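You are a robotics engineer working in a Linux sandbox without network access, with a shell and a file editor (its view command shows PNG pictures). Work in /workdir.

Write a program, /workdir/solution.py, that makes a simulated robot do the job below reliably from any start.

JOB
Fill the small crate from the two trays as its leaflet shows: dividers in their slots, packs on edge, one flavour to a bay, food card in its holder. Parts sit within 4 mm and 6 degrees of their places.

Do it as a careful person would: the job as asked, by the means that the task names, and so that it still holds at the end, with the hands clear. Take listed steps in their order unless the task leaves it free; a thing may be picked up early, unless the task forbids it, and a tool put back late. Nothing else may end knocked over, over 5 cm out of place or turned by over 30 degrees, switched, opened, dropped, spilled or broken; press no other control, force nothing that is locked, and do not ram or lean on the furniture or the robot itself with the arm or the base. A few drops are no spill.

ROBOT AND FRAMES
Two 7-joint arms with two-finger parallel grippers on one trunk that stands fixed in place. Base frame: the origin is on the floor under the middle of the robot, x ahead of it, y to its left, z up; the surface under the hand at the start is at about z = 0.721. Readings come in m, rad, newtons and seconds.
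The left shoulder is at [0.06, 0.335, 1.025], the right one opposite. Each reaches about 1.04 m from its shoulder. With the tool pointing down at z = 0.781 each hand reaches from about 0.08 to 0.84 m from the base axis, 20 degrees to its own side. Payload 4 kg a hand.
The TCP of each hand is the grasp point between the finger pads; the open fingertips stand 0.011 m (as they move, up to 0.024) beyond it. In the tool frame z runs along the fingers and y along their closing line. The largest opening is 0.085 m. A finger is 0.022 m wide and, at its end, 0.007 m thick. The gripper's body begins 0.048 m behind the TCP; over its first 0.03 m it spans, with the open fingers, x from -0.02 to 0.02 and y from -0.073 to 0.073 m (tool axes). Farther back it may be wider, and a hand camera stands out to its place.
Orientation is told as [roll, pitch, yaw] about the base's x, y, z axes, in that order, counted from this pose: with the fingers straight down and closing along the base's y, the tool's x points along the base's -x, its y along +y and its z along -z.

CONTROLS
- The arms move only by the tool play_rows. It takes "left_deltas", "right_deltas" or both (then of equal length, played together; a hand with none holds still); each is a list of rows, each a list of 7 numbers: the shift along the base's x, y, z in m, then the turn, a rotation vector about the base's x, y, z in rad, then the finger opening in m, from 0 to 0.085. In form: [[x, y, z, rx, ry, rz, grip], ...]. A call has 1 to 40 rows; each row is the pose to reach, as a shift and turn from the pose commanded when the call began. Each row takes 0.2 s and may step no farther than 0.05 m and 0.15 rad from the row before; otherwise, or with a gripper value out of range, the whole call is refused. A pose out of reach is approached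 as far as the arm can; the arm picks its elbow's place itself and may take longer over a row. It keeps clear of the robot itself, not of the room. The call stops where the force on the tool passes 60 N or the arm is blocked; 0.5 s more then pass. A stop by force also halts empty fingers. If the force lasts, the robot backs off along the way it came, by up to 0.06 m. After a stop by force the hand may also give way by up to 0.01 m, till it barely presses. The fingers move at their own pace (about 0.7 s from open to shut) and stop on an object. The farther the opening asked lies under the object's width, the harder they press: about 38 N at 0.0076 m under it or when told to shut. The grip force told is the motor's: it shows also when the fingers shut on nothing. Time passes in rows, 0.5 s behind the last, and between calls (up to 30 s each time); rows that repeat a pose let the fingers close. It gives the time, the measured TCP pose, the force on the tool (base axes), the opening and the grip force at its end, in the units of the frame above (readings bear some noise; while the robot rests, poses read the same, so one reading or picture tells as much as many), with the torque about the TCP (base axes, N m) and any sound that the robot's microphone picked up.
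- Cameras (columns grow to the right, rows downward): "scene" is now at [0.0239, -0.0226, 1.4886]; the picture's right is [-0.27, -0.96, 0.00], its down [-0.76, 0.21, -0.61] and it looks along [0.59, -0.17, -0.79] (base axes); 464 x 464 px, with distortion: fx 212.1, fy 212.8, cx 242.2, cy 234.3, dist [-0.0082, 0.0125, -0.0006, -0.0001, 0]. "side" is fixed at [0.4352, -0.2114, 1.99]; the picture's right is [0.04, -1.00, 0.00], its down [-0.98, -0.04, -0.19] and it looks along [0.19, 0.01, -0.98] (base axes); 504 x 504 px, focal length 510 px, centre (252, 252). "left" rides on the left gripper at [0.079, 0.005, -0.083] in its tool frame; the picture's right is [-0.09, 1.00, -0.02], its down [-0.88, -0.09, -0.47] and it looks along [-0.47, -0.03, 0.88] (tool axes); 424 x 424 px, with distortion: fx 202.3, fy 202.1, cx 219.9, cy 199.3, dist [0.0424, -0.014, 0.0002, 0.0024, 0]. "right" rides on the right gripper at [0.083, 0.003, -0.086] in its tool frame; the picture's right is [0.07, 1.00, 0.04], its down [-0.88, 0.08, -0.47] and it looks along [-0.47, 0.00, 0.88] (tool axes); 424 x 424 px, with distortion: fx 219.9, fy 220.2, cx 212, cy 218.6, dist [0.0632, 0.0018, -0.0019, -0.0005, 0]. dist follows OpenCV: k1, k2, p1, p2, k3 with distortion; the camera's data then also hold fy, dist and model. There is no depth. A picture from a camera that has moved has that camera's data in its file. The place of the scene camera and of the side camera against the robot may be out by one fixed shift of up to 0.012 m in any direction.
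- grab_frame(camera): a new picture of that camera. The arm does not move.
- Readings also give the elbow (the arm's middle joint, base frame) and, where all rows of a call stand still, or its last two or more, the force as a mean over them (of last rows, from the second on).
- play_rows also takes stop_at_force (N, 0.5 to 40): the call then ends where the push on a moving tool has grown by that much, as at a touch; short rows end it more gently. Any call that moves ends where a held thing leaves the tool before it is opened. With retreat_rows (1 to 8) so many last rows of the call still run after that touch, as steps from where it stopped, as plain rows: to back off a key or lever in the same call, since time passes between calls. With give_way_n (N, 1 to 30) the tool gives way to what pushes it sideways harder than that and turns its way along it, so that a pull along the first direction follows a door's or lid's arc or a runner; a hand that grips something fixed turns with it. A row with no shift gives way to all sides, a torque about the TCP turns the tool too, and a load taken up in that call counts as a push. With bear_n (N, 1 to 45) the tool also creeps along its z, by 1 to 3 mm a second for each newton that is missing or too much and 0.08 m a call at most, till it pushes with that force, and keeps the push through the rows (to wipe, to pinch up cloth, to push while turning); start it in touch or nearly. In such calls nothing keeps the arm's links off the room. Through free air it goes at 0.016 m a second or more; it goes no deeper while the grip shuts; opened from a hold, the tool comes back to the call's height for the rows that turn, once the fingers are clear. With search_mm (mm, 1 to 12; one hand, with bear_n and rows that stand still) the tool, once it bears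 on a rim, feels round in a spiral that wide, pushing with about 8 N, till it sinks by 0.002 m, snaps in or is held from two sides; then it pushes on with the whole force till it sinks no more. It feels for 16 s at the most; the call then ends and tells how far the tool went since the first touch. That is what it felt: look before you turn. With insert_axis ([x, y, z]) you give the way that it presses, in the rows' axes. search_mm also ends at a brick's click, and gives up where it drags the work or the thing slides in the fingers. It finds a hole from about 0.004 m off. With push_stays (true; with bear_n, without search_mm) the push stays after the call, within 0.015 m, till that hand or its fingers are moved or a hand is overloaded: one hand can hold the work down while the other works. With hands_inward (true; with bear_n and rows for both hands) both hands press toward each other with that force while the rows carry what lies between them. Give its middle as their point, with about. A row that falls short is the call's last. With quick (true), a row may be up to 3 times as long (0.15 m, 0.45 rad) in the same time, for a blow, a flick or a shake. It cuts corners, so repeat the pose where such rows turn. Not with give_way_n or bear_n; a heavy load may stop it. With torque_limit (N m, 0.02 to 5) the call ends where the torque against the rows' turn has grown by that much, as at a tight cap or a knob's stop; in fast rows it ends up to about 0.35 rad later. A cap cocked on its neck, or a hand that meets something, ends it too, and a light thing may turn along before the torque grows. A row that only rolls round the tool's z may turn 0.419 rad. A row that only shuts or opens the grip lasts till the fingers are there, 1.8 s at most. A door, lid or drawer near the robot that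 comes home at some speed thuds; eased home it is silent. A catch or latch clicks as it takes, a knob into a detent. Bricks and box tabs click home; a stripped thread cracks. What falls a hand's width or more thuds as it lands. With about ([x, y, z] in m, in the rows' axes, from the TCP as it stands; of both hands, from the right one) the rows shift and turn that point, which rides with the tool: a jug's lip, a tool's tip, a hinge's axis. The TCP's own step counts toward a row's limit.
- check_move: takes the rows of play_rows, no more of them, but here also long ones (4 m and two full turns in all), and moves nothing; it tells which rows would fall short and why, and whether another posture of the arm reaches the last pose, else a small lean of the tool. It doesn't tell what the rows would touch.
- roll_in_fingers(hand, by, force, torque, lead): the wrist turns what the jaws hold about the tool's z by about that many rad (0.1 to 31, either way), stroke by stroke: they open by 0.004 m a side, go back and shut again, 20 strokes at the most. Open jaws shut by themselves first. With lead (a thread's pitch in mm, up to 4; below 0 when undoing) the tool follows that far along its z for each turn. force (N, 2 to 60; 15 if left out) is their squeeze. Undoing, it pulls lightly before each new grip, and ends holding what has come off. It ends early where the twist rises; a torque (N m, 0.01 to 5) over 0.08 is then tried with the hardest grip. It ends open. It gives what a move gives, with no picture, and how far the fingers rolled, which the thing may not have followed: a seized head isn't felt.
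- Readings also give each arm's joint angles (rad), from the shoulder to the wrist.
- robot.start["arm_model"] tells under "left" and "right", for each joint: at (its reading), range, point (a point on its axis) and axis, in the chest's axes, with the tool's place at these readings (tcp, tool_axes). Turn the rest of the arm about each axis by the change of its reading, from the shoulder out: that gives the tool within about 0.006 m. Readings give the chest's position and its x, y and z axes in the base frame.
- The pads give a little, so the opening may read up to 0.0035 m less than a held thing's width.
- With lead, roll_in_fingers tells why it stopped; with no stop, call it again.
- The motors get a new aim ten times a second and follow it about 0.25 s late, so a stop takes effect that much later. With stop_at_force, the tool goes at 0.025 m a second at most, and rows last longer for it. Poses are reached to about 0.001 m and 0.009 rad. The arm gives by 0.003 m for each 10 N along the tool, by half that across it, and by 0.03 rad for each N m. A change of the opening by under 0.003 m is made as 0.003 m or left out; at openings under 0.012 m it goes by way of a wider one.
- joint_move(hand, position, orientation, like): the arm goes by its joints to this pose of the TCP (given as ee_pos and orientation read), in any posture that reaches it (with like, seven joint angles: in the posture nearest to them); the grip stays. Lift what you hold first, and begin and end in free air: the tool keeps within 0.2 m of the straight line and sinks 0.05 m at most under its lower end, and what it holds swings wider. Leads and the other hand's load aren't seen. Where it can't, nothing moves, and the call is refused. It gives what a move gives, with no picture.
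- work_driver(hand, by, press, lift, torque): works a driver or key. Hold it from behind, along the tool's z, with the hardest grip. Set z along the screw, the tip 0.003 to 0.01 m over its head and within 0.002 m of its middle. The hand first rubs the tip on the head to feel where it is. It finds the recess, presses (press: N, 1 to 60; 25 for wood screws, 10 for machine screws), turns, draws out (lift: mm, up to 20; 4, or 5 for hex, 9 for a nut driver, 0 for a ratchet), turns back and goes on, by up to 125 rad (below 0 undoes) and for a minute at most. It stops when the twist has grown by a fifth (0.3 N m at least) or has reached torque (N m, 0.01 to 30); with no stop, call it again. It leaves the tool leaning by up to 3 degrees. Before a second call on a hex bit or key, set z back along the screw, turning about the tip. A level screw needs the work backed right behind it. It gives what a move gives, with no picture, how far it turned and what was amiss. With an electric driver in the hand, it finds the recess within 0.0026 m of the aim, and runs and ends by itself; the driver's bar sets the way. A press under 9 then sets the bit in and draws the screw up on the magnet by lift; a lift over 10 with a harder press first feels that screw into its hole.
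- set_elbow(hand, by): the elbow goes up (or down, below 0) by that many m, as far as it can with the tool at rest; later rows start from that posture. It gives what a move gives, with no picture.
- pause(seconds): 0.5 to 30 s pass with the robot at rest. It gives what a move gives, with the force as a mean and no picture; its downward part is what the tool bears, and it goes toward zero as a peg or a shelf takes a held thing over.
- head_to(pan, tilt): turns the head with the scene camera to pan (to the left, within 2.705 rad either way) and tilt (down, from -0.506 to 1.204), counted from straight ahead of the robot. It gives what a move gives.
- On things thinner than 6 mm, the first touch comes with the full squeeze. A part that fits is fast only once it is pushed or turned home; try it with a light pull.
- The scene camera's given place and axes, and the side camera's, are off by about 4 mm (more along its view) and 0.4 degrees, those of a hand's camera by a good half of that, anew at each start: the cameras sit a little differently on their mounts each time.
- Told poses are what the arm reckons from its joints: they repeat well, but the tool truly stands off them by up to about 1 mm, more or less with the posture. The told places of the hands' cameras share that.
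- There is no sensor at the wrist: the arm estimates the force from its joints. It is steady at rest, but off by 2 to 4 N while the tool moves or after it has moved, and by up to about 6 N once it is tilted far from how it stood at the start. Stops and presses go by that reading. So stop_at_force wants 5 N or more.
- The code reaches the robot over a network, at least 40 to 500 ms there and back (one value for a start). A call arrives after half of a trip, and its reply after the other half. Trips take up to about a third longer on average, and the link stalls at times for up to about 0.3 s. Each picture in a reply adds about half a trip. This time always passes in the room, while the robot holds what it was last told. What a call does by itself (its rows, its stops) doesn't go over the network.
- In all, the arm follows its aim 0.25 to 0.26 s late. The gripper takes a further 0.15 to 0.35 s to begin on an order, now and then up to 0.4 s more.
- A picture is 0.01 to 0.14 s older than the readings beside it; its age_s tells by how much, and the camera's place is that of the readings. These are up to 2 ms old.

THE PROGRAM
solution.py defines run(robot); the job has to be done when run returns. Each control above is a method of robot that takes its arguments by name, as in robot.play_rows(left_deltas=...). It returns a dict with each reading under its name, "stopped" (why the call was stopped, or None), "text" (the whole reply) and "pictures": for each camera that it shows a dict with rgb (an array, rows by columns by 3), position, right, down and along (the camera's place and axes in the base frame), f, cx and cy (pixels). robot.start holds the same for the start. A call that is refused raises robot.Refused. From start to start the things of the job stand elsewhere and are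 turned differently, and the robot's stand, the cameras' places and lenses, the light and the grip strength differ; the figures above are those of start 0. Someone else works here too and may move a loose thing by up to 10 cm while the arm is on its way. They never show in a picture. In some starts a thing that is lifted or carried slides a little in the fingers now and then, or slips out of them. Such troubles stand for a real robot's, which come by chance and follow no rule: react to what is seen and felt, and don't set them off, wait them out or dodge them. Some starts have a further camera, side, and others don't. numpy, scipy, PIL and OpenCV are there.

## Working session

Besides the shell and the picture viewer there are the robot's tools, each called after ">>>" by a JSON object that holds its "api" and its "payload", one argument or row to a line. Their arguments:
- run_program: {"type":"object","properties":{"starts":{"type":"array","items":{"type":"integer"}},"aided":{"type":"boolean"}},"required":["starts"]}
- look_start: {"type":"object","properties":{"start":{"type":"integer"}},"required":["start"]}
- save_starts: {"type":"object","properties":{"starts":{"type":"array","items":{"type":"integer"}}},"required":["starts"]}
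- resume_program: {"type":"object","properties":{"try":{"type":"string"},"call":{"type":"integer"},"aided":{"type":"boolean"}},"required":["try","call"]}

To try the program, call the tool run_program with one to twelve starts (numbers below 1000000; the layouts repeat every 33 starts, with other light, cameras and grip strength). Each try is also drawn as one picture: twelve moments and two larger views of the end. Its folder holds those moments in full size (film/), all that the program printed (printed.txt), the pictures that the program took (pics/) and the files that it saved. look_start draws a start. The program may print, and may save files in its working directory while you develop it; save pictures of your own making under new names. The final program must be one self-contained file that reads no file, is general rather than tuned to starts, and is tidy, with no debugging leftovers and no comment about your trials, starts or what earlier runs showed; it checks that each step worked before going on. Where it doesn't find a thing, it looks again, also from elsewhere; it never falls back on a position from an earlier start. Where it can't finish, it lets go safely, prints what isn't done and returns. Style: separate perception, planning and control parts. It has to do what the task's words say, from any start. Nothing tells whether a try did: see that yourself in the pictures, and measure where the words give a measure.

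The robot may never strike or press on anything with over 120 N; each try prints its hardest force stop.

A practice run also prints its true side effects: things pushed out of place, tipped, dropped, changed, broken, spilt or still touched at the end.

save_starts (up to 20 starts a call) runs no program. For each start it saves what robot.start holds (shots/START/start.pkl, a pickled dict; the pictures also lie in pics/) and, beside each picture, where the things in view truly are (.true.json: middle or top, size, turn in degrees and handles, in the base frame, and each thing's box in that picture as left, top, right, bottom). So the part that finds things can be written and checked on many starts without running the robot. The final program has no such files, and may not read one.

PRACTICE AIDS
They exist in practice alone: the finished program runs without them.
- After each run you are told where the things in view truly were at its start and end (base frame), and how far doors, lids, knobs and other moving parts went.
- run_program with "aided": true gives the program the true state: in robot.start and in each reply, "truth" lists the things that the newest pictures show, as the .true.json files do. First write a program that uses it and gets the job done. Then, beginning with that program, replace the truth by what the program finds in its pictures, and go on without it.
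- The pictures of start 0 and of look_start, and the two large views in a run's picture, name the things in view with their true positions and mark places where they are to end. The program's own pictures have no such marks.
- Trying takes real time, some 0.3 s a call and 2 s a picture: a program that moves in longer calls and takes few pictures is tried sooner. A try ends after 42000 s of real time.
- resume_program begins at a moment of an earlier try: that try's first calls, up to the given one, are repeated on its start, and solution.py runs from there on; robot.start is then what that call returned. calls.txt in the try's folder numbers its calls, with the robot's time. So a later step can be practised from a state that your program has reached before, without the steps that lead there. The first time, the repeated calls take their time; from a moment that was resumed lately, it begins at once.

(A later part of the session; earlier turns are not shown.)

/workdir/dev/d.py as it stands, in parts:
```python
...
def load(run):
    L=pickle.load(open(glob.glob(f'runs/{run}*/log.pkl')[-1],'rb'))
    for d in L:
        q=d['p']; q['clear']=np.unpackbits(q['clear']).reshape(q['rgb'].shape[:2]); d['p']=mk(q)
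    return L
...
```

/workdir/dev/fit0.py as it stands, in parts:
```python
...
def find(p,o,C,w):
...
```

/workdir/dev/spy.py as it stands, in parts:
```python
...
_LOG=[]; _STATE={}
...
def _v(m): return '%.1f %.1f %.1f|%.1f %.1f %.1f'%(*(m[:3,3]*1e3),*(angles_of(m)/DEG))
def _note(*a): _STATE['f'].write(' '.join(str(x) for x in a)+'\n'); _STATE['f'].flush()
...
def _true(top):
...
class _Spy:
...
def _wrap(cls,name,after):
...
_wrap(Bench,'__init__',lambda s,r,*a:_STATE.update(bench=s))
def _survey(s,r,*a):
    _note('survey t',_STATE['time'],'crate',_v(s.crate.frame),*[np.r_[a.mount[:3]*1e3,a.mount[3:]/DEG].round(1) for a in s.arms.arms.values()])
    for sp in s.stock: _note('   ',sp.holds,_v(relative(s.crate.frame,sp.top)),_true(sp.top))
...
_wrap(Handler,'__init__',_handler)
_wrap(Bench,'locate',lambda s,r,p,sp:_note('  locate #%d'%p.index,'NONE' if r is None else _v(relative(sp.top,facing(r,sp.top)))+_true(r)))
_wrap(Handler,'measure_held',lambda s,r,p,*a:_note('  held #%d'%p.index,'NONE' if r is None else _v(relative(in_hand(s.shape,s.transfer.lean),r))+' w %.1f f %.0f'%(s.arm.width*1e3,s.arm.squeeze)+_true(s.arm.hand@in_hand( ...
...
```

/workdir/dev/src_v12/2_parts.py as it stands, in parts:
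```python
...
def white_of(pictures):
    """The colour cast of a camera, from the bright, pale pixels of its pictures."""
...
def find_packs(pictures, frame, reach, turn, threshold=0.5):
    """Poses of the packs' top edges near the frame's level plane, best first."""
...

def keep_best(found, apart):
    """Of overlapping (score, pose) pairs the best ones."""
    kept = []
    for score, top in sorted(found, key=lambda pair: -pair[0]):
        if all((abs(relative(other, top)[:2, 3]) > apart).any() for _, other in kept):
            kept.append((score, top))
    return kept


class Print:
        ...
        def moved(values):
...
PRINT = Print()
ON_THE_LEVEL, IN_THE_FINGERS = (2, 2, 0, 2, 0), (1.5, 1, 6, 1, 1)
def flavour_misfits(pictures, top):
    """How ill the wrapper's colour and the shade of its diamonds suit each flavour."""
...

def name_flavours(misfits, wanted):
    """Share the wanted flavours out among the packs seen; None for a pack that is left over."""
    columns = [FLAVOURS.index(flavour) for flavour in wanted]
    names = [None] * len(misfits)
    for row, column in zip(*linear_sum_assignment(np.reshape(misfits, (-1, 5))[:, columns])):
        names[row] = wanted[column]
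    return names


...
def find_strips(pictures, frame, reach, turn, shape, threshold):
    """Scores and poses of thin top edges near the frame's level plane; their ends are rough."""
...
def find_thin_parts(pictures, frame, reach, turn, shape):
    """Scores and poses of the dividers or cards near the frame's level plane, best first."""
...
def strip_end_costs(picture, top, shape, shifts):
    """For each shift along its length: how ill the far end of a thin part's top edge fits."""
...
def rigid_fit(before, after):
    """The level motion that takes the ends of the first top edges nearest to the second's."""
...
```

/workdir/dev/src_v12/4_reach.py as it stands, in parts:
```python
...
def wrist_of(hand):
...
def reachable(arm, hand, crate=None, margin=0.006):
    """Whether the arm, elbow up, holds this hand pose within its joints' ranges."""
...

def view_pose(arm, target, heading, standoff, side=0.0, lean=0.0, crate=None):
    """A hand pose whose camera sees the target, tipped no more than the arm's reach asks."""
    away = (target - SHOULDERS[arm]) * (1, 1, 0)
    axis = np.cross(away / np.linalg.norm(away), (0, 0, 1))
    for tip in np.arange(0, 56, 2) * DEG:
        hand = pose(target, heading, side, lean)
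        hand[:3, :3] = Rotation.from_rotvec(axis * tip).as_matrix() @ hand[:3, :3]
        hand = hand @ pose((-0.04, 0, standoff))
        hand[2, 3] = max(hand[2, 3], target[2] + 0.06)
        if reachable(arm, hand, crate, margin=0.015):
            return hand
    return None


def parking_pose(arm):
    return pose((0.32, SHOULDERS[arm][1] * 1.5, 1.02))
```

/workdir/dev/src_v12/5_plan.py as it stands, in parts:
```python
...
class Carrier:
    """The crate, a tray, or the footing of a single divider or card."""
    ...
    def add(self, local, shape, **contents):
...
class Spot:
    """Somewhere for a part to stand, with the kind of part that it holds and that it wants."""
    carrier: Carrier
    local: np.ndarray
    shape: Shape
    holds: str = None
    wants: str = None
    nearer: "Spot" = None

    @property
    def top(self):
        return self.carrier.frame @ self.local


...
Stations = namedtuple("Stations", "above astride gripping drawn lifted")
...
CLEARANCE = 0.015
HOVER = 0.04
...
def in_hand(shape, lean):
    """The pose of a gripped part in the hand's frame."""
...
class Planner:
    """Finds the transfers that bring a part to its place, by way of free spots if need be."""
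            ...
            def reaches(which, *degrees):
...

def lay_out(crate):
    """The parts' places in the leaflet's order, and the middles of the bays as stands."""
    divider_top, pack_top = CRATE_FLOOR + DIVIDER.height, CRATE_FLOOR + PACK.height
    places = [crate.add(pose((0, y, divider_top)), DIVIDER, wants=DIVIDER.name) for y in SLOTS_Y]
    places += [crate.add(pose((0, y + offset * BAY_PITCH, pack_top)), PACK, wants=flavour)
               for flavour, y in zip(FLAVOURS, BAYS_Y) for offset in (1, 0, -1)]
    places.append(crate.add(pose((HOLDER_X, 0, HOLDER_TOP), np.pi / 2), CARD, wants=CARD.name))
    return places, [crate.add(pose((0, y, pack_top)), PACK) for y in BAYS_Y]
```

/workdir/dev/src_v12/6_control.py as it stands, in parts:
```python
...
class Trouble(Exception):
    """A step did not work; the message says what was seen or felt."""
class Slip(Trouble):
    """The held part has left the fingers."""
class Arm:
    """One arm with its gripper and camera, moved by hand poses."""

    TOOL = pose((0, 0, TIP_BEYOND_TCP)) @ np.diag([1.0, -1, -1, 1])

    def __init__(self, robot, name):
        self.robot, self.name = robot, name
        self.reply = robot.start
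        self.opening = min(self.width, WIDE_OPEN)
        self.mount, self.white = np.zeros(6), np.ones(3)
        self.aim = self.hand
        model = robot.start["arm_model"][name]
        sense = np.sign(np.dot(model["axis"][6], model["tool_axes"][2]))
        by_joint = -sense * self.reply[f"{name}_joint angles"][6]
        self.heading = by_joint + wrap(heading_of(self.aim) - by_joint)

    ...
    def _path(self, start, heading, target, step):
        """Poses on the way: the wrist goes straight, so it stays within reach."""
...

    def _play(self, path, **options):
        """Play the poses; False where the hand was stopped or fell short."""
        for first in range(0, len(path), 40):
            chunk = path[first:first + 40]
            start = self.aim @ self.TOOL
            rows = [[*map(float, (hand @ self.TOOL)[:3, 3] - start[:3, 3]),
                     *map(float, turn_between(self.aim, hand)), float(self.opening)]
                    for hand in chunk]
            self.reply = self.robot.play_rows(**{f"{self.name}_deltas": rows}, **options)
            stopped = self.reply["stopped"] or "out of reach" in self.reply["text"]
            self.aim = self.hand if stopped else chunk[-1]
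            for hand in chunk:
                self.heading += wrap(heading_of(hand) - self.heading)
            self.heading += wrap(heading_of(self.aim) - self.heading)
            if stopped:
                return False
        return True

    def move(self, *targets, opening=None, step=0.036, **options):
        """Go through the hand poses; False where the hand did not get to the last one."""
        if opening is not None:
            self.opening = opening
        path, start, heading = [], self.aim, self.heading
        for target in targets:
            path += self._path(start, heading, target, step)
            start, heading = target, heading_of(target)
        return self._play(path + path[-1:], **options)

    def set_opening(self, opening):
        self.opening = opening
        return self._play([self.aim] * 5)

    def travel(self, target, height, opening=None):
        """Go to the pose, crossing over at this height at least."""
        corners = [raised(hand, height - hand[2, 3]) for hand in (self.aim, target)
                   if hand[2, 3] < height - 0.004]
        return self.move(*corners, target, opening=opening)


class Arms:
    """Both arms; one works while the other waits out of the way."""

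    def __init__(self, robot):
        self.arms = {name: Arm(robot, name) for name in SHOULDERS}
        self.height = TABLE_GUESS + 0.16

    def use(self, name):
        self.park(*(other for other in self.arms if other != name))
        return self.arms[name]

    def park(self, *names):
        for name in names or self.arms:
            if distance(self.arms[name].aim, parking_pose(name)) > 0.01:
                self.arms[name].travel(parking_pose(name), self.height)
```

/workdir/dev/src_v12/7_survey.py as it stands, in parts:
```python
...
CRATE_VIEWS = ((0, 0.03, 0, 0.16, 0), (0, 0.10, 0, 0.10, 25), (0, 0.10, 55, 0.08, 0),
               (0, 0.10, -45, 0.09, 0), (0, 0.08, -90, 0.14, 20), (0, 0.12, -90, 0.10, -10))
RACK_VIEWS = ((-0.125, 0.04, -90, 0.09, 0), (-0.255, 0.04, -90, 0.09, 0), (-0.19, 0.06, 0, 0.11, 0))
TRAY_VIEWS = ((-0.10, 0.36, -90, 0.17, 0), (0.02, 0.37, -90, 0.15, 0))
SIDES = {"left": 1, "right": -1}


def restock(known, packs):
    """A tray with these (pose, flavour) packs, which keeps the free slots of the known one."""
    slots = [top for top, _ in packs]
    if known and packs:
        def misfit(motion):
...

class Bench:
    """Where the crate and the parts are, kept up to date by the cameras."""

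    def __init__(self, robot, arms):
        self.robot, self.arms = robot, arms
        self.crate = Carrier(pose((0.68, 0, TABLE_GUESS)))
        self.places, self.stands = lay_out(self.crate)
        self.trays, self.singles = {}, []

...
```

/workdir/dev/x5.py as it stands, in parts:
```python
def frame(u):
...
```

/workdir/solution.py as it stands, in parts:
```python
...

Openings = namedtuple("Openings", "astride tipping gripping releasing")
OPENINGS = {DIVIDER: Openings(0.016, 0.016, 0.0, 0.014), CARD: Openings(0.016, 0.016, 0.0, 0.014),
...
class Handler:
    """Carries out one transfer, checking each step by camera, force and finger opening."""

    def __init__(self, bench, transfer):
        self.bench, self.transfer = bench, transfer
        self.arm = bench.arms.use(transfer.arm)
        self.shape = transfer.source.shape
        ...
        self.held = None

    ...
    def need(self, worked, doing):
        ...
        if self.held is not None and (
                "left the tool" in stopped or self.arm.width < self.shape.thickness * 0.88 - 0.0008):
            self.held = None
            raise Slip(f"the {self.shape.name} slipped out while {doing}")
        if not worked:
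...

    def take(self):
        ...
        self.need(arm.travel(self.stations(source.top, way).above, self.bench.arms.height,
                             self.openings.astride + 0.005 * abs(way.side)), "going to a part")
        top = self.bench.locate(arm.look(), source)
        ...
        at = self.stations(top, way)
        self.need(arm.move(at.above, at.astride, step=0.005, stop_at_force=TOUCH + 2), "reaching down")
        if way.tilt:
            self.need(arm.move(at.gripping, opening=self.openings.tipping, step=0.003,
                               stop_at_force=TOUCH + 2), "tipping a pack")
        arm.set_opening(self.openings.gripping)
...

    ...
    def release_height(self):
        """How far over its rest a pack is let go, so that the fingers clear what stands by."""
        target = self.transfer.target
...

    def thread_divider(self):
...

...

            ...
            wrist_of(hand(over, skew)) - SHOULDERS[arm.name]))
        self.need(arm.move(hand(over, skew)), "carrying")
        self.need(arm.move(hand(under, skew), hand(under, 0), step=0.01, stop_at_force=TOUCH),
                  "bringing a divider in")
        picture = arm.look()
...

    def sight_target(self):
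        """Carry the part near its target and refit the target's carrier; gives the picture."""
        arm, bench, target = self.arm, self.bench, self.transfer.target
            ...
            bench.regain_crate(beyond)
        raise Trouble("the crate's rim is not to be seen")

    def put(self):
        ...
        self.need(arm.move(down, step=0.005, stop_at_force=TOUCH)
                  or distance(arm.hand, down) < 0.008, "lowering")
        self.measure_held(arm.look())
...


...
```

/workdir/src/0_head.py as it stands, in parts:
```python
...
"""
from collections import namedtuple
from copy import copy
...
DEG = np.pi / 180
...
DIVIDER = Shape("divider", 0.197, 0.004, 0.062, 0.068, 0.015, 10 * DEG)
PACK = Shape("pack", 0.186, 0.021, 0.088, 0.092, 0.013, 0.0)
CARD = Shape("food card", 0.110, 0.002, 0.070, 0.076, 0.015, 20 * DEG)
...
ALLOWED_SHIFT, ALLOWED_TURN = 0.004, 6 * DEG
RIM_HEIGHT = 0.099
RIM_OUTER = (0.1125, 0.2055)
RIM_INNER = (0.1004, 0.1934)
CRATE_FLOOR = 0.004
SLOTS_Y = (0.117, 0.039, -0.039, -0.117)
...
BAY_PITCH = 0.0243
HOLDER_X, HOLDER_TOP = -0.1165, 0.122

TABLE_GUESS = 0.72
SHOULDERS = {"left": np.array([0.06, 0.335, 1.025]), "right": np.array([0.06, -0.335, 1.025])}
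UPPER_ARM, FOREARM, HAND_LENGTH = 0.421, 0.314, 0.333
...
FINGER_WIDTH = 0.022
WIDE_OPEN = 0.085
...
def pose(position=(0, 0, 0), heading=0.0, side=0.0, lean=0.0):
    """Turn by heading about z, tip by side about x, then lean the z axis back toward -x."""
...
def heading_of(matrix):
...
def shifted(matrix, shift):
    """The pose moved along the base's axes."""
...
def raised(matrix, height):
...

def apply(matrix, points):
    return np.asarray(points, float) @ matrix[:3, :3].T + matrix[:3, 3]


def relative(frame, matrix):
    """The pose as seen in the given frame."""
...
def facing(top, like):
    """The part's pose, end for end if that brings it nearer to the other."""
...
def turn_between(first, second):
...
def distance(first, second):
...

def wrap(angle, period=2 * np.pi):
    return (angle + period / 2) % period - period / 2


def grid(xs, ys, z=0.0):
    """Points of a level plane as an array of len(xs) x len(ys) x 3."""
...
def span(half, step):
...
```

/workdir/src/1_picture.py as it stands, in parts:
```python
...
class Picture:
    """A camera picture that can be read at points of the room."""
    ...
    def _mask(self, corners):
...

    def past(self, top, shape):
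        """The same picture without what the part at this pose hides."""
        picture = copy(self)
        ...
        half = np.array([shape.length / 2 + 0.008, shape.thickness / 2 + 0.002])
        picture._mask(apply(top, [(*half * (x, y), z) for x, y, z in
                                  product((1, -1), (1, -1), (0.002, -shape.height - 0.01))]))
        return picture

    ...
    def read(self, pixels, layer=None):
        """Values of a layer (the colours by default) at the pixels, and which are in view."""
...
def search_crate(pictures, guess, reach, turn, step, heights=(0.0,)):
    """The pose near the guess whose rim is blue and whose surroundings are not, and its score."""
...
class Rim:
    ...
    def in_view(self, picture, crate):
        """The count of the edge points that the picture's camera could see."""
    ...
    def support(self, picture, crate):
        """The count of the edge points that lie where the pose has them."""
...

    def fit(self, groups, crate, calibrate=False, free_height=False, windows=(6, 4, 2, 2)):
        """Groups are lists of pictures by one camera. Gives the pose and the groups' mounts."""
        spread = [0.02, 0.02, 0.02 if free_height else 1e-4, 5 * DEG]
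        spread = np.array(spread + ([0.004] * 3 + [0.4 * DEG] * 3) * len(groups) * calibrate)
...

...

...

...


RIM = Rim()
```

```bash
cd /workdir
python - <<'EOF'
def sub(f,a,b):
    s=open(f).read(); assert s.count(a)==1,(f,a,s.count(a)); open(f,'w').write(s.replace(a,b))
f='src/4_reach.py'
sub(f,'''def parking_pose(arm):''','''def sighting_poses(arm, hover, picture, crate):
    """Hand poses level with the hovering one that show a long and a short side of the rim.

    The picture tells what the gripper and its load hide. The nearest poses come first.
    """
    points = apply(crate, grid(np.linspace(-0.12, 0, 7), span(0.2, 0.02))).reshape(-1, 3)
    for shift in sorted((points - hover[:3, 3]) * (1, 1, 0), key=np.linalg.norm):
        hand = shifted(hover, shift)
        if (reachable(arm, hand, margin=0.002)
                and RIM.in_view(picture, picture.hand @ relative(hand, crate)).min() >= 52):
            yield hand


def parking_pose(arm):''')
f='src/6_control.py'
s=open(f).read()
a=s.index('    def _play(self'); b=s.index('class Arms:')
s=s[:a]+'''    def _play(self, path, **options):
        """Play the poses; False where the hand was stopped or fell short."""
        for first in range(0, len(path), 40):
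            chunk, start = path[first:first + 40], self.hand
            rows = [[*map(float, (hand @ self.TOOL - start @ self.TOOL)[:3, 3]),
                     *map(float, turn_between(start, hand)), float(self.opening)]
                    for hand in chunk]
            try:
                self.reply = self.robot.play_rows(**{f"{self.name}_deltas": rows}, **options)
            except self.robot.Refused as refusal:
                self.stopped = f"refused: {refusal}"
                return False
            for hand in chunk + [self.hand]:
                self.heading += wrap(heading_of(hand) - self.heading)
            self.stopped = self.reply["stopped"] or (
                self.SHORT if self.SHORT in self.reply["text"] else "")
            if self.stopped:
                return False
        return True

    def move(self, *targets, opening=None, step=0.036, **options):
        """Go through the hand poses; False where the hand did not get to the last one."""
        if opening is not None:
            self.opening = opening
        path, start, heading = [], self.hand, self.heading
        for target in targets:
            path += self._path(start, heading, target, step)
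            start, heading = target, heading_of(target)
        return self._play(path + path[-1:], **options)

    def set_opening(self, opening):
        self.opening = opening
        return self._play([self.hand] * 5)

    def travel(self, target, height, opening=None):
        """Go to the pose, crossing over at this height at least."""
        corners = [at_height(hand, height) for hand in (self.hand, target)
                   if hand[2, 3] < height - 0.004]
        return self.move(*corners, target, opening=opening)

    def withdraw(self, height):
        """Rise to this height in the plane of the finger pads."""
        hand = self.hand
        up = np.array([0, 0, 1]) - hand[:3, 1] * hand[2, 1]
        return self.move(shifted(hand, up / up[2] * max(height - hand[2, 3], 0)), step=0.012)


'''+s[b:]
s=s.replace('''        self.aim = self.hand
''','')
s=s.replace("self.reply = robot.start","self.reply, self.stopped = robot.start, \"\"")
s=s.replace("heading_of(self.aim)","heading_of(self.hand)").replace("].aim,","].hand,")
s=s.replace('''np.diag([1.0, -1, -1, 1])
''','''np.diag([1.0, -1, -1, 1])
    SHORT = "out of reach"
''')
open(f,'w').write(s)
sub('src/0_head.py','''def apply(matrix''','''def at_height(matrix, height):
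    return raised(matrix, height - matrix[2, 3])


def apply(matrix''')

f='src/7_survey.py'
s=open(f).read()
s=s.replace('''SIDES = {"left": 1, "right": -1}
''','''SIDES = {"left": 1, "right": -1}

# Each further look for a thing is taken from other places and searches farther round.
Look = namedtuple("Look", "shift reach turn")
LOOKS = (Look((0, 0, 0), 0.0, 0.0), Look((0.04, 0.06, 0.02), 0.10, 16 * DEG),
         Look((-0.05, -0.06, 0.02), 0.10, 16 * DEG))
''')
s=s[:s.index('class Bench:')]+'''def misplacement(top, place):
    """How far a part stands off its place, as a share of what the job allows."""
    turn = np.linalg.norm(turn_between(facing(top, place.top), place.top))
    return max(distance(top, place.top) / ALLOWED_SHIFT, turn / ALLOWED_TURN)


class Bench:
    """Where the crate and the parts are, kept up to date by the cameras."""

    def __init__(self, robot, arms):
        self.robot, self.arms = robot, arms
        self.crate = Carrier(pose((WORK_AHEAD, 0, TABLE_GUESS)))
        self.places, self.stands = lay_out(self.crate)
        self.trays, self.singles, self.strays = {}, [], []
        self.layout = None

    @property
    def stock(self):
        """The trays' slots, full or free, and the parts that stand by themselves."""
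        return ([spot for tray in self.trays.values() for spot in tray.spots]
                + [spot for spot in self.singles + self.strays if spot.holds])

    def knows_every_part(self):
        spots = self.places + self.stands + self.stock
        return sum(spot.holds is not None for spot in spots) == len(self.places)

    def outside_crate(self, shape):
        """The kinds of the parts of this shape that are not in the crate yet."""
        wanted = Counter(place.wants for place in self.places if place.shape is shape)
        inside = Counter(spot.holds for spot in self.places + self.strays)
        return list((wanted - inside).elements())

    def views(self, name, table, frame):
        """Pictures by one hand from those views of the table that it reaches."""
        side, pictures = SIDES[name], []
        for x, y, heading, standoff, lean in table:
            hand = view_pose(name, apply(frame, (x, y * side, RIM_HEIGHT)),
                             heading_of(frame) + heading * side * DEG, standoff, lean * DEG, frame)
            if hand is not None:
                arm = self.arms.use(name)
                arm.travel(hand, self.arms.height, WIDE_OPEN)
                pictures.append(arm.look())
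        return pictures

    def survey(self, doubtful=None):
        """Look at everything, and see whether the doubtful place has got its part."""
        pictures = self.find_crate()
        if doubtful:
            doubtful.holds = doubtful.wants if self.inspect(doubtful, pictures[-1:]) else None
        self.take_in_strays(pictures)
        count = len(self.outside_crate(DIVIDER) + self.outside_crate(CARD))
        self.singles = [Carrier(top).add(np.eye(4), shape, holds=shape.name)
                        for top, shape in self.seek(RACK_VIEWS, self.thin_parts_in, count)]
        self.take_in_trays(self.seek(TRAY_VIEWS, self.packs_in, len(self.outside_crate(PACK))))

    def spot_crate(self):
        """The crate's rough pose from the head, which turns if it does not see it."""
        guess = pose((WORK_AHEAD, 0, self.crate.frame[2, 3]))
        for head in (None, (0.0, 0.9), (0.5, 0.9), (-0.5, 0.9)):
            if head:
                self.robot.head_to(pan=head[0], tilt=head[1])
            scene = [Picture(self.robot.grab_frame(camera="scene")["pictures"]["scene"])]
            crate, _ = search_crate(scene, guess, (0.25, 0.42), 40 * DEG, 0.016)
            crate, score = search_crate(scene, crate, (0.03, 0.03), 6 * DEG, 0.004)
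            if score > 0.45:
                return crate
        raise Trouble("the small crate is not to be seen")

    def find_crate(self):
        """Fit the crate and calibrate the hands' cameras on its rim; gives the pictures."""
        for look in LOOKS:
            self.arms.park()
            crate = self.spot_crate()
            groups = [self.views(name, CRATE_VIEWS, shifted(crate, look.shift)) for name in SIDES]
            pictures = sum(groups, [])
            if not all(groups):
                continue
            crate, _ = search_crate(pictures, crate, (0.028, 0.028), 3 * DEG, 0.004,
                                    span(0.016, 0.004))
            crate, mounts = RIM.fit(groups, crate, calibrate=True)
            if all((RIM.support(p, crate) >= 0.4 * RIM.in_view(p, crate) - 10).all()
                   for p in pictures):
                break
        else:
            raise Trouble("the hands' cameras do not show the crate's rim")
        self.crate.frame = crate
        self.layout = crate if self.layout is None else at_height(self.layout, crate[2, 3])
        self.arms.height = crate[2, 3] + RIM_HEIGHT + 0.04
        for arm, mount, group in zip(self.arms.arms.values(), mounts, groups):
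            arm.mount, arm.white = mount, white_of(group)
            for picture in group:
                picture.white = arm.white
        return pictures

    def seek(self, table, find, count):
        """What a finder sees from the table's views, looking again while it is short of count."""
        found = []
        for look in LOOKS:
            if len(found) < count:
                pictures = {name: self.views(name, table, shifted(self.layout, look.shift))
                            for name in self.arms.working_first()}
                found = max(found, find(pictures, look), key=len)
        return found

    def thin_parts_in(self, pictures, look):
        """Poses and shapes of the card and the dividers that wait in front of the crate."""
        found = []
        for shape in filter(self.outside_crate, (CARD, DIVIDER)):
            level = self.layout @ pose((-0.195, 0, shape.rest_top), np.pi / 2)
            seen = find_thin_parts(sum(pictures.values(), []), level,
                                   np.add((0.16, 0.07), look.reach), 9 * DEG + look.turn, shape)
            tops = [top for score, top in seen if score > 0.27 and not self.over_crate(top)
                    and all(apart(top, other, (0.1, 0.006)) for other, _ in found)]
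            found += [(top, shape) for top in tops[:len(self.outside_crate(shape))]]
        return found

    def packs_in(self, pictures, look):
        """Side, pose and flavour misfits of the packs that stand beside the crate."""
        found = []
        for name, side in SIDES.items():
            level = self.layout @ pose((-0.06, 0.36 * side, PACK.rest_top), np.pi / 2)
            for _, top in find_packs(pictures[name], level, np.add((0.11, 0.22), look.reach),
                                     16 * DEG + look.turn):
                if not self.over_crate(top):
                    top = PRINT.fit(pictures[name], top, ON_THE_LEVEL)[0]
                    found.append((name, top, flavour_misfits(pictures[name], top)))
        return found

    def over_crate(self, top):
        return not apart(top, self.crate.frame, RIM_OUTER)

    def take_in_strays(self, pictures):
        """Note the packs that stand in the crate but not in their places."""
        self.strays = []
        for stand in self.stands:
            stand.holds = None
        level = raised(self.crate.frame, PACK.rest_top)
        for _, top in find_packs(pictures, level, (0.012, RIM_INNER[1] - 0.008), 12 * DEG):
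            if all(distance(top, place.top) > 0.012 for place in self.places if place.holds):
                top = PRINT.fit(pictures, top, ON_THE_LEVEL)[0]
                flavour = FLAVOURS[flavour_misfits(pictures, top).argmin()]
                self.strays.append(Carrier(top).add(np.eye(4), PACK, holds=flavour))

    def take_in_trays(self, found):
        flavours = name_flavours([misfits for *_, misfits in found], self.outside_crate(PACK))
        for name in SIDES:
            packs = [(top, flavour) for (side, top, _), flavour in zip(found, flavours)
                     if side == name and flavour]
            if packs or name in self.trays:
                self.trays[name] = restock(self.trays.get(name), packs)

    def follow_crate(self, picture, guess=None):
        """Refit the crate to a hand's picture; False unless it shows a long and a short side."""
        guess = self.crate.frame if guess is None else guess
        for windows in ((2, 2), (6, 3, 2)):
            crate = RIM.fit([[picture]], guess, windows=windows)[0]
            if (RIM.support(picture, crate) >= (30, 22)).all():
                self.crate.frame = crate
                return True
        return False

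    def regain_crate(self, picture):
        """Find the crate in a hand's picture after it has been moved."""
        crate, _ = search_crate([picture], self.crate.frame, (0.12, 0.12), 24 * DEG, 0.008)
        crate, _ = search_crate([picture], crate, (0.012, 0.012), 3 * DEG, 0.003)
        return self.follow_crate(picture, crate)

    @staticmethod
    def follow_tray(picture, tray):
        """Refit a tray to the packs in a hand's picture, and give those packs' own poses."""
        spots = [spot for spot in tray.spots if spot.holds]
        seen = {}
        for _, top in find_packs([picture], tray.frame, (0.025, 0.19), 4 * DEG):
            spot = min(spots, key=lambda spot: distance(spot.top, top), default=None)
            if spot and abs(relative(spot.top, top)[1, 3]) < 0.016:
                top = facing(PRINT.fit([picture], top, ON_THE_LEVEL)[0], spot.top)
                if looks_like(picture, top, spot.holds):
                    seen[spot] = top
        if seen:
            tray.frame = rigid_fit([spot.top for spot in seen], seen.values()) @ tray.frame
        return seen

    def locate(self, picture, spot):
        """The pose of the part at this spot, or None where the picture does not show it."""
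        if spot.carrier.is_tray:
            return self.follow_tray(picture, spot.carrier).get(spot)
        if spot.shape is not PACK:
            found = find_strips([picture], spot.top, (0, 0.007), 2.4 * DEG, spot.shape, 0.2)
            return found[0][1] if found else None
        for _, top in find_packs([picture], spot.top, (0.012, 0.011), 4 * DEG):
            top = PRINT.fit([picture], top, ON_THE_LEVEL)[0]
            if looks_like(picture, top, spot.holds or spot.wants):
                return top
        return None

    def sightings(self, place, pictures):
        """The last of the pictures, then new ones of a place in the crate, which join them."""
        yield from pictures[-1:]
        x, y = place.local[:2, 3]
        along = -np.degrees(heading_of(place.local))
        for name in sorted(SIDES, key=lambda name: -SIDES[name] * place.top[1, 3]):
            for aside, lean in ((0.0, 0), (-0.02, 20)):
                view = (x, y * SIDES[name] + aside, along, 0.07, lean)
                for picture in self.views(name, [view], self.crate.frame):
                    pictures.append(picture)
                    yield picture

    def inspect(self, place, pictures):
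        """Whether the right part sits in this place; in doubt it is seen from several sides."""
        shares = []
        for picture in self.sightings(place, pictures):
            self.follow_crate(picture)
            top = self.locate(picture, place)
            if top is not None:
                shares.append(misplacement(top, place))
                if np.median(shares) < 0.75:
                    break
        return bool(shares) and np.median(shares) < 1


'''
open(f,'w').write(s)

sub('src/0_head.py','import namedtuple','import Counter, namedtuple')
sub('src/0_head.py','TABLE_GUESS = 0.72\n','TABLE_GUESS, WORK_AHEAD = 0.72, 0.68\n')
sub('src/0_head.py','''def wrap(''','''def apart(first, second, gaps):
    """Whether the first pose lies off the second by more than the gaps along its x or y."""
    return (abs(relative(second, first)[:2, 3]) > gaps).any()


def wrap(''')
f='src/2_parts.py'
sub(f,'def keep_best(found, apart):','def keep_best(found, gaps):')
sub(f,'all((abs(relative(other, top)[:2, 3]) > apart).any() for _, other in kept)','all(apart(top, other, gaps) for _, other in kept)')
sub(f,'''def name_flavours(''','''def looks_like(picture, top, flavour):
    misfits = flavour_misfits([picture], top)
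    return misfits[FLAVOURS.index(flavour)] < misfits.min() + 0.2


def name_flavours(''')
f='src/1_picture.py'
sub(f,'calibrate=False, free_height=False,','calibrate=False,')
sub(f,'0.02 if free_height','0.02 if calibrate')
f='src/4_reach.py'
sub(f,'standoff, side=0.0, lean=0.0, crate=None)','standoff, lean, crate)')
sub(f,'pose(target, heading, side, lean)','pose(target, heading, lean=lean)')
f='src/6_control.py'
sub(f,'''        self.height = TABLE_GUESS + 0.16

    def use(self, name):
        self.park(*(other for other in self.arms if other != name))
        return self.arms[name]
''','''        self.height = TABLE_GUESS + 0.16
        self.working = None

    def working_first(self):
        return sorted(self.arms, key=lambda name: name != self.working)

    def use(self, name):
        self.park(*(other for other in self.arms if other != name))
        self.working = name
        return self.arms[name]
''')
EOF
cat > src/8_job.py <<'EOF'
# ======================================================================================
# Control: taking and setting down
# ======================================================================================

Openings = namedtuple("Openings", "astride tipping gripping releasing")
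OPENINGS = {DIVIDER: Openings(0.016, 0.016, 0.0, 0.014), CARD: Openings(0.016, 0.016, 0.0, 0.014),
            PACK: Openings(0.032, 0.027, 0.018, 0.026)}
TOUCH, FIRM_TOUCH = 8, 10
NUDGES = (0.0, 0.0013, -0.0013, 0.0026, -0.0026)


class Handler:
    """Carries out one transfer, checking each step by camera, force and finger opening."""

    def __init__(self, bench, transfer):
        self.bench, self.transfer = bench, transfer
        self.arm = bench.arms.use(transfer.arm)
        self.shape, self.kind = transfer.source.shape, transfer.source.holds
        self.openings = OPENINGS[self.shape]
        self.grasp = in_hand(self.shape, transfer.lean)
        self.held = self.origin = None

    def carry_out(self):
        try:
            self.put(self.take())
        except Trouble:
            self.let_go()
            raise

    def stations(self, top, way):
        return stations(top, self.shape, self.transfer.lean, way, self.bench.crate.frame)

    def over_target(self):
        """The stations at the target, given how the part sits in the fingers."""
        correction = self.grasp @ np.linalg.inv(self.held)
        return Stations(*(hand @ correction for hand in
                          self.stations(self.transfer.target.top, self.transfer.place)))

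    def grips_part(self):
        return 0.88 * self.shape.thickness - 0.0008 < self.arm.width < self.shape.thickness + 0.003

    def need(self, worked, doing):
        """Raise Slip if the held part has gone, else Trouble if the move did not work."""
        if self.held is not None and ("left the tool" in self.arm.stopped or not self.grips_part()):
            self.held = None
            raise Slip(f"the {self.shape.name} slipped out while {doing}")
        if not worked:
            raise Trouble(f"{doing}: {self.arm.stopped}")

    def take(self):
        """Look at the part, grip it and lift it clear; gives the picture."""
        arm, source, way = self.arm, self.transfer.source, self.transfer.pick
        self.need(arm.travel(self.stations(source.top, way).above, self.bench.arms.height,
                             self.openings.astride + 0.005 * abs(way.side)), "going to a part")
        picture = arm.look()
        top = self.bench.locate(picture, source)
        if top is None:
            raise Trouble(f"the {self.shape.name} is not to be seen where it stood")
        self.origin = at = self.stations(top, way)
        self.need(arm.move(at.above, at.astride, step=0.005, stop_at_force=FIRM_TOUCH),
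                  "reaching down")
        if way.tilt:
            self.need(arm.move(at.gripping, opening=self.openings.tipping, step=0.003,
                               stop_at_force=FIRM_TOUCH), "tipping a pack")
        arm.set_opening(self.openings.gripping)
        if not self.grips_part():
            raise Trouble(f"the fingers did not close on the {self.shape.name}")
        self.held = self.grasp
        self.need(arm.move(at.drawn, at.lifted, step=0.012), "lifting")
        source.holds = None
        return picture

    def sight_target(self, outlook):
        """Carry the part near its target and refit the target's carrier; gives the picture."""
        arm, bench, carrier = self.arm, self.bench, self.transfer.target.carrier
        tried = []
        for _ in range(4):
            hand = self.over_target().lifted
            if not carrier.is_tray:
                hands = sighting_poses(arm.name, hand, outlook, carrier.frame)
                hand = next((hand for hand in hands
                             if all(distance(hand, other) > 0.035 for other in tried)), hand)
            self.need(arm.move(hand), "carrying")
            picture = arm.look()
            beyond = picture.past(self.held, self.shape)
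            if carrier.is_tray:
                bench.follow_tray(beyond, carrier)
            if carrier.is_tray or bench.follow_crate(beyond):
                return picture
            tried = [] if bench.regain_crate(beyond) else tried + [hand]
        raise Trouble("the crate's rim is not to be seen")

    def measure_held(self, picture):
        """See how the part sits in the fingers. A pack keeps its pose unless it has slid."""
        top = picture.hand @ self.held
        if self.shape is PACK:
            seen, score = PRINT.fit([picture], top, IN_THE_FINGERS)
            if score < 0.45:
                raise Trouble("the pack sits askew in the fingers")
            if distance(seen, top) > 0.003 or np.linalg.norm(turn_between(top, seen)) > 2 * DEG:
                self.held = relative(picture.hand, seen)
        else:
            shifts = span(0.022, 0.00025)
            shift = shifts[strip_end_costs(picture, top, self.shape, shifts).argmin()]
            if abs(shift) > 0.02:
                raise Trouble(f"the {self.shape.name} is gripped far off its middle")
            self.held = self.held @ pose((shift, 0, 0))

    def thread_divider(self):
        """Bring the divider's foot under the rim askew, where its ends have room, and square it."""
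        arm, target = self.arm, self.transfer.target

        def hand(foot_height, skew):
            top = raised(target.top, foot_height - CRATE_FLOOR)
            return top @ pose(heading=self.transfer.place.flip + skew) @ np.linalg.inv(self.held)

        over, under = RIM_HEIGHT + CLEARANCE, RIM_HEIGHT - 0.009
        skew = min((18 * DEG, -18 * DEG), key=lambda skew: np.linalg.norm(
            wrist_of(hand(over, skew)) - SHOULDERS[arm.name]))
        self.need(arm.move(hand(over, skew)), "carrying")
        self.need(arm.move(hand(under, skew), hand(under, 0), step=0.01, stop_at_force=TOUCH),
                  "bringing a divider in")

    def release_height(self):
        """How far over its rest a pack is let go, so that the fingers clear what stands by."""
        target = self.transfer.target
        if target.wants not in FLAVOURS:
            return 0.002 if self.shape is PACK else 0.0
        by_wall = abs(target.local[1, 3]) > RIM_INNER[1] - BAY_PITCH
        corner = FINGER_WIDTH / 2 * np.sin(self.transfer.lean) - np.linalg.inv(self.held)[2, 3]
        return corner + 0.002 + by_wall * (RIM_HEIGHT - target.local[2, 3])

    def lower(self, down):
        """Lower the part to its seat; where it lands on an edge, try a little to either side."""
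        arm, seat = self.arm, down @ self.held
        slack = 0.007 if self.shape is PACK else self.shape.grip_depth
        for nudge in NUDGES:
            down = seat @ pose((0, nudge, 0)) @ np.linalg.inv(self.held)
            if nudge:
                clear = raised(arm.hand, 0.007)
                self.need(arm.move(clear, at_height(down, clear[2, 3]), step=0.005), "lowering")
            arm.move(down, step=0.005, stop_at_force=TOUCH)
            self.need(arm.stopped != arm.SHORT, "lowering")
            if self.shape is PACK:
                self.measure_held(arm.look())
            if (arm.hand @ self.held - seat)[2, 3] < slack:
                return
        raise Trouble(f"the {self.shape.name} does not go down into its seat")

    def put(self, outlook):
        """Set the held part into the target and see that it stands there."""
        arm, bench, target = self.arm, self.bench, self.transfer.target
        self.measure_held(self.sight_target(outlook.past(self.held, self.shape)))
        if self.shape is DIVIDER:
            self.thread_divider()
        else:
            self.need(arm.move(self.over_target().lifted), "carrying")
        self.lower(raised(self.over_target().gripping, self.release_height()))
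        arm.set_opening(self.openings.releasing if target.wants else self.openings.astride)
        target.holds, self.held = self.kind, None
        self.need(arm.withdraw(target.top[2, 3] + HOVER + 0.02), "drawing the hand back")
        picture = arm.look()
        if not (bench.inspect(target, [picture]) if target.wants
                else bench.locate(picture, target) is not None):
            target.holds = None
            raise Trouble(f"the {self.shape.name} is not to be seen where it was set down")

    def let_go(self):
        """Set a held part back where it came from, then open the fingers and draw them clear."""
        arm = self.arm
        if self.held is not None:
            lifted, drawn, gripping = (hand @ self.grasp @ np.linalg.inv(self.held)
                                       if self.shape is PACK else hand
                                       for hand in self.origin[:1:-1])
            if arm.withdraw(lifted[2, 3]) and arm.move(lifted):
                arm.move(drawn, gripping, step=0.005, stop_at_force=FIRM_TOUCH)
        arm.set_opening(max(arm.opening, self.openings.tipping))
        arm.withdraw(self.bench.arms.height)


# ======================================================================================
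# The job
# ======================================================================================

ATTEMPTS = 4
MOST_LEFT_OUT = 3


def fill(bench, place):
    """Plan and carry out the transfers that bring the right part into a place."""
    stands = bench.stands[FLAVOURS.index(place.wants) + 1:] if place.shape is PACK else []
    stock = [spot for spot in bench.strays if spot.holds == place.wants] or bench.stock
    route = Planner(bench.crate.frame).route(place, stock, stands)
    if route is None:
        raise Trouble("no such part is seen within reach")
    for transfer in route:
        Handler(bench, transfer).carry_out()


def fill_crate(bench):
    """Fill the places in the leaflet's order, looking everything over anew after trouble."""
    bench.survey()
    left_out = 0
    for place in bench.places:
        for _ in range(ATTEMPTS):
            try:
                if not place.holds:
                    fill(bench, place)
            except Trouble as trouble:
                print(f"{place.name}: {trouble}")
                if not (isinstance(trouble, Slip) and bench.knows_every_part()):
                    bench.survey(doubtful=place)
        left_out += not place.holds
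        if left_out == MOST_LEFT_OUT:
            raise Trouble("too many parts could not be placed")


def look_over(bench):
    """See that the card and the packs still sit right; the packs now hide the dividers."""
    pictures = []
    for place in reversed(bench.places):
        if place.holds and place.shape is not DIVIDER and not bench.inspect(place, pictures):
            place.holds = None


def run(robot):
    arms = Arms(robot)
    bench = Bench(robot, arms)
    try:
        fill_crate(bench)
        look_over(bench)
    except (Trouble, robot.Refused) as trouble:
        print(f"Stopped: {trouble}")
    arms.park()
    undone = [place.name for place in bench.places if not place.holds]
    print(f"Not in place: {', '.join(undone)}." if undone else "The crate is filled.")
EOF
python - <<'EOF'
def sub(f,a,b):
    s=open(f).read(); assert s.count(a)==1,(f,a,s.count(a)); open(f,'w').write(s.replace(a,b))
f='/workdir/src/5_plan.py'
sub(f,'''    wants: str = None
''','''    wants: str = None
    name: str = None
''')
s=open(f).read()
s=s[:s.index('def lay_out')]+'''def lay_out(crate):
    """The parts' places in the leaflet's order, and the middles of the bays as stands."""
    divider_top, pack_top = CRATE_FLOOR + DIVIDER.height, CRATE_FLOOR + PACK.height
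    places = [crate.add(pose((0, y, divider_top)), DIVIDER, wants=DIVIDER.name,
                        name=f"divider {number}") for number, y in enumerate(SLOTS_Y, 1)]
    places += [crate.add(pose((0, y + (2 - number) * BAY_PITCH, pack_top)), PACK, wants=flavour,
                         name=f"{flavour} pack {number}")
               for flavour, y in zip(FLAVOURS, BAYS_Y) for number in (1, 2, 3)]
    places.append(crate.add(pose((HOLDER_X, 0, HOLDER_TOP), np.pi / 2), CARD, wants=CARD.name,
                            name=CARD.name))
    return places, [crate.add(pose((0, y, pack_top)), PACK) for y in BAYS_Y]


'''
open(f,'w').write(s)
f='/workdir/dev/spy.py'
s=open(f).read()
s=s[:s.index("_wrap(Bench,'locate'")]+'''def _flav(p,r,sp):
    k=sp.holds or sp.wants
    if k not in FLAVOURS: return ''
    m=flavour_misfits([p],r); i=FLAVOURS.index(k); return ' fl %.2f'%(m[i]-np.delete(m,i).min())
def _locate(s,r,p,sp):
    _LOG[p.index].setdefault('spots',[]).append((sp.holds or sp.wants,sp.top.copy()))
    _note('  locate #%d'%p.index,sp.name or '','NONE' if r is None else _v(relative(sp.top,facing(r,sp.top)))+_flav(p,r,sp)+_true(r))
_wrap(Bench,'locate',_locate)
_mh=Handler.measure_held
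def _measure(s,p):
    x=''
    if s.shape is PACK:
        t,sc=PRINT.fit([p],p.hand@s.held,IN_THE_FINGERS); x=_v(relative(p.hand@s.grasp,t))+' sc %.2f'%sc
    try: _mh(s,p)
    finally: _note('  held #%d'%p.index,x or _v(relative(s.grasp,s.held)),'w %.1f f %.0f'%(s.arm.width*1e3,s.arm.squeeze)+_true(s.arm.hand@s.grasp))
Handler.measure_held=_measure
_fc=Bench.follow_crate
def _follow(s,p,*a):
    c=s.crate.frame; r=_fc(s,p,*a); _note('  crate #%d'%p.index,r,_v(relative(c,s.crate.frame)),*RIM.support(p,s.crate.frame)); return r
Bench.follow_crate=_follow
def _moved(s,r,*t,**k):
    if r: _STATE.setdefault('err',[]).append((distance(s.hand,t[-1])*1e3,np.linalg.norm(turn_between(s.hand,t[-1]))/DEG,k.get('step',.036)))
_wrap(Arm,'move',_moved)
_print=print
def print(*a): _note('PRINT',*a); _print(*[str(x)[:110] for x in a])
_run=run
def run(robot):
    _STATE['f']=open('notes.txt','w'); _STATE['call']=0
    try: _run(_Spy(robot))
    except Exception: _note(_tb.format_exc()); _print(_tb.format_exc()[-200:])
    e=np.array(_STATE['err'])
    _note('end t',_STATE.get('time'),'cpu',_time.process_time(),'err',[(k,np.percentile(e[e[:,2]==k,:2],[50,100],axis=0).round(2).ravel().tolist()) for k in (.005,.036) if (e[:,2]==k).any()])
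    for i in range(0,len(_LOG),50): _pk.dump(_LOG[i:i+50],open('log%02d.pkl'%(i//50),'wb'))
'''
s=s.replace("def _survey(s,r,*a):","def _survey(s,r,*a,**k):")
open(f,'w').write(s)
sub('/workdir/dev/d.py',"L=pickle.load(open(glob.glob(f'runs/{run}*/log.pkl')[-1],'rb'))","L=sum((pickle.load(open(f,'rb')) for f in sorted(glob.glob(f'runs/{run}/log*.pkl'))),[])")
f='/workdir/src/1_picture.py'
sub(f,'''    def past(self, top, shape):
        """The same picture without what the part at this pose hides."""''','''    def past(self, held, shape):
        """The same picture without what a part hides that has this pose in the hand."""''')
sub(f,'''        picture._mask(apply(top, [(*half * (x, y), z) for x, y, z in
                                  product((1, -1), (1, -1), (0.002, -shape.height - 0.01))]))
''','''        corners = [(*half * (x, y), z)
                   for x, y, z in product((1, -1), (1, -1), (0.002, -shape.height - 0.01))]
        picture._mask(apply(self.hand @ held, corners))
''')
EOF
./mk.sh; python -m pyflakes solution.py 2>/dev/null | head; grep -n "aim" src/*.py
```

```text
1554 solution.py
src/7_survey.py:5:# Views for the left arm, mirrored for the right: the x and y aimed at in the crate's frame, the
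```

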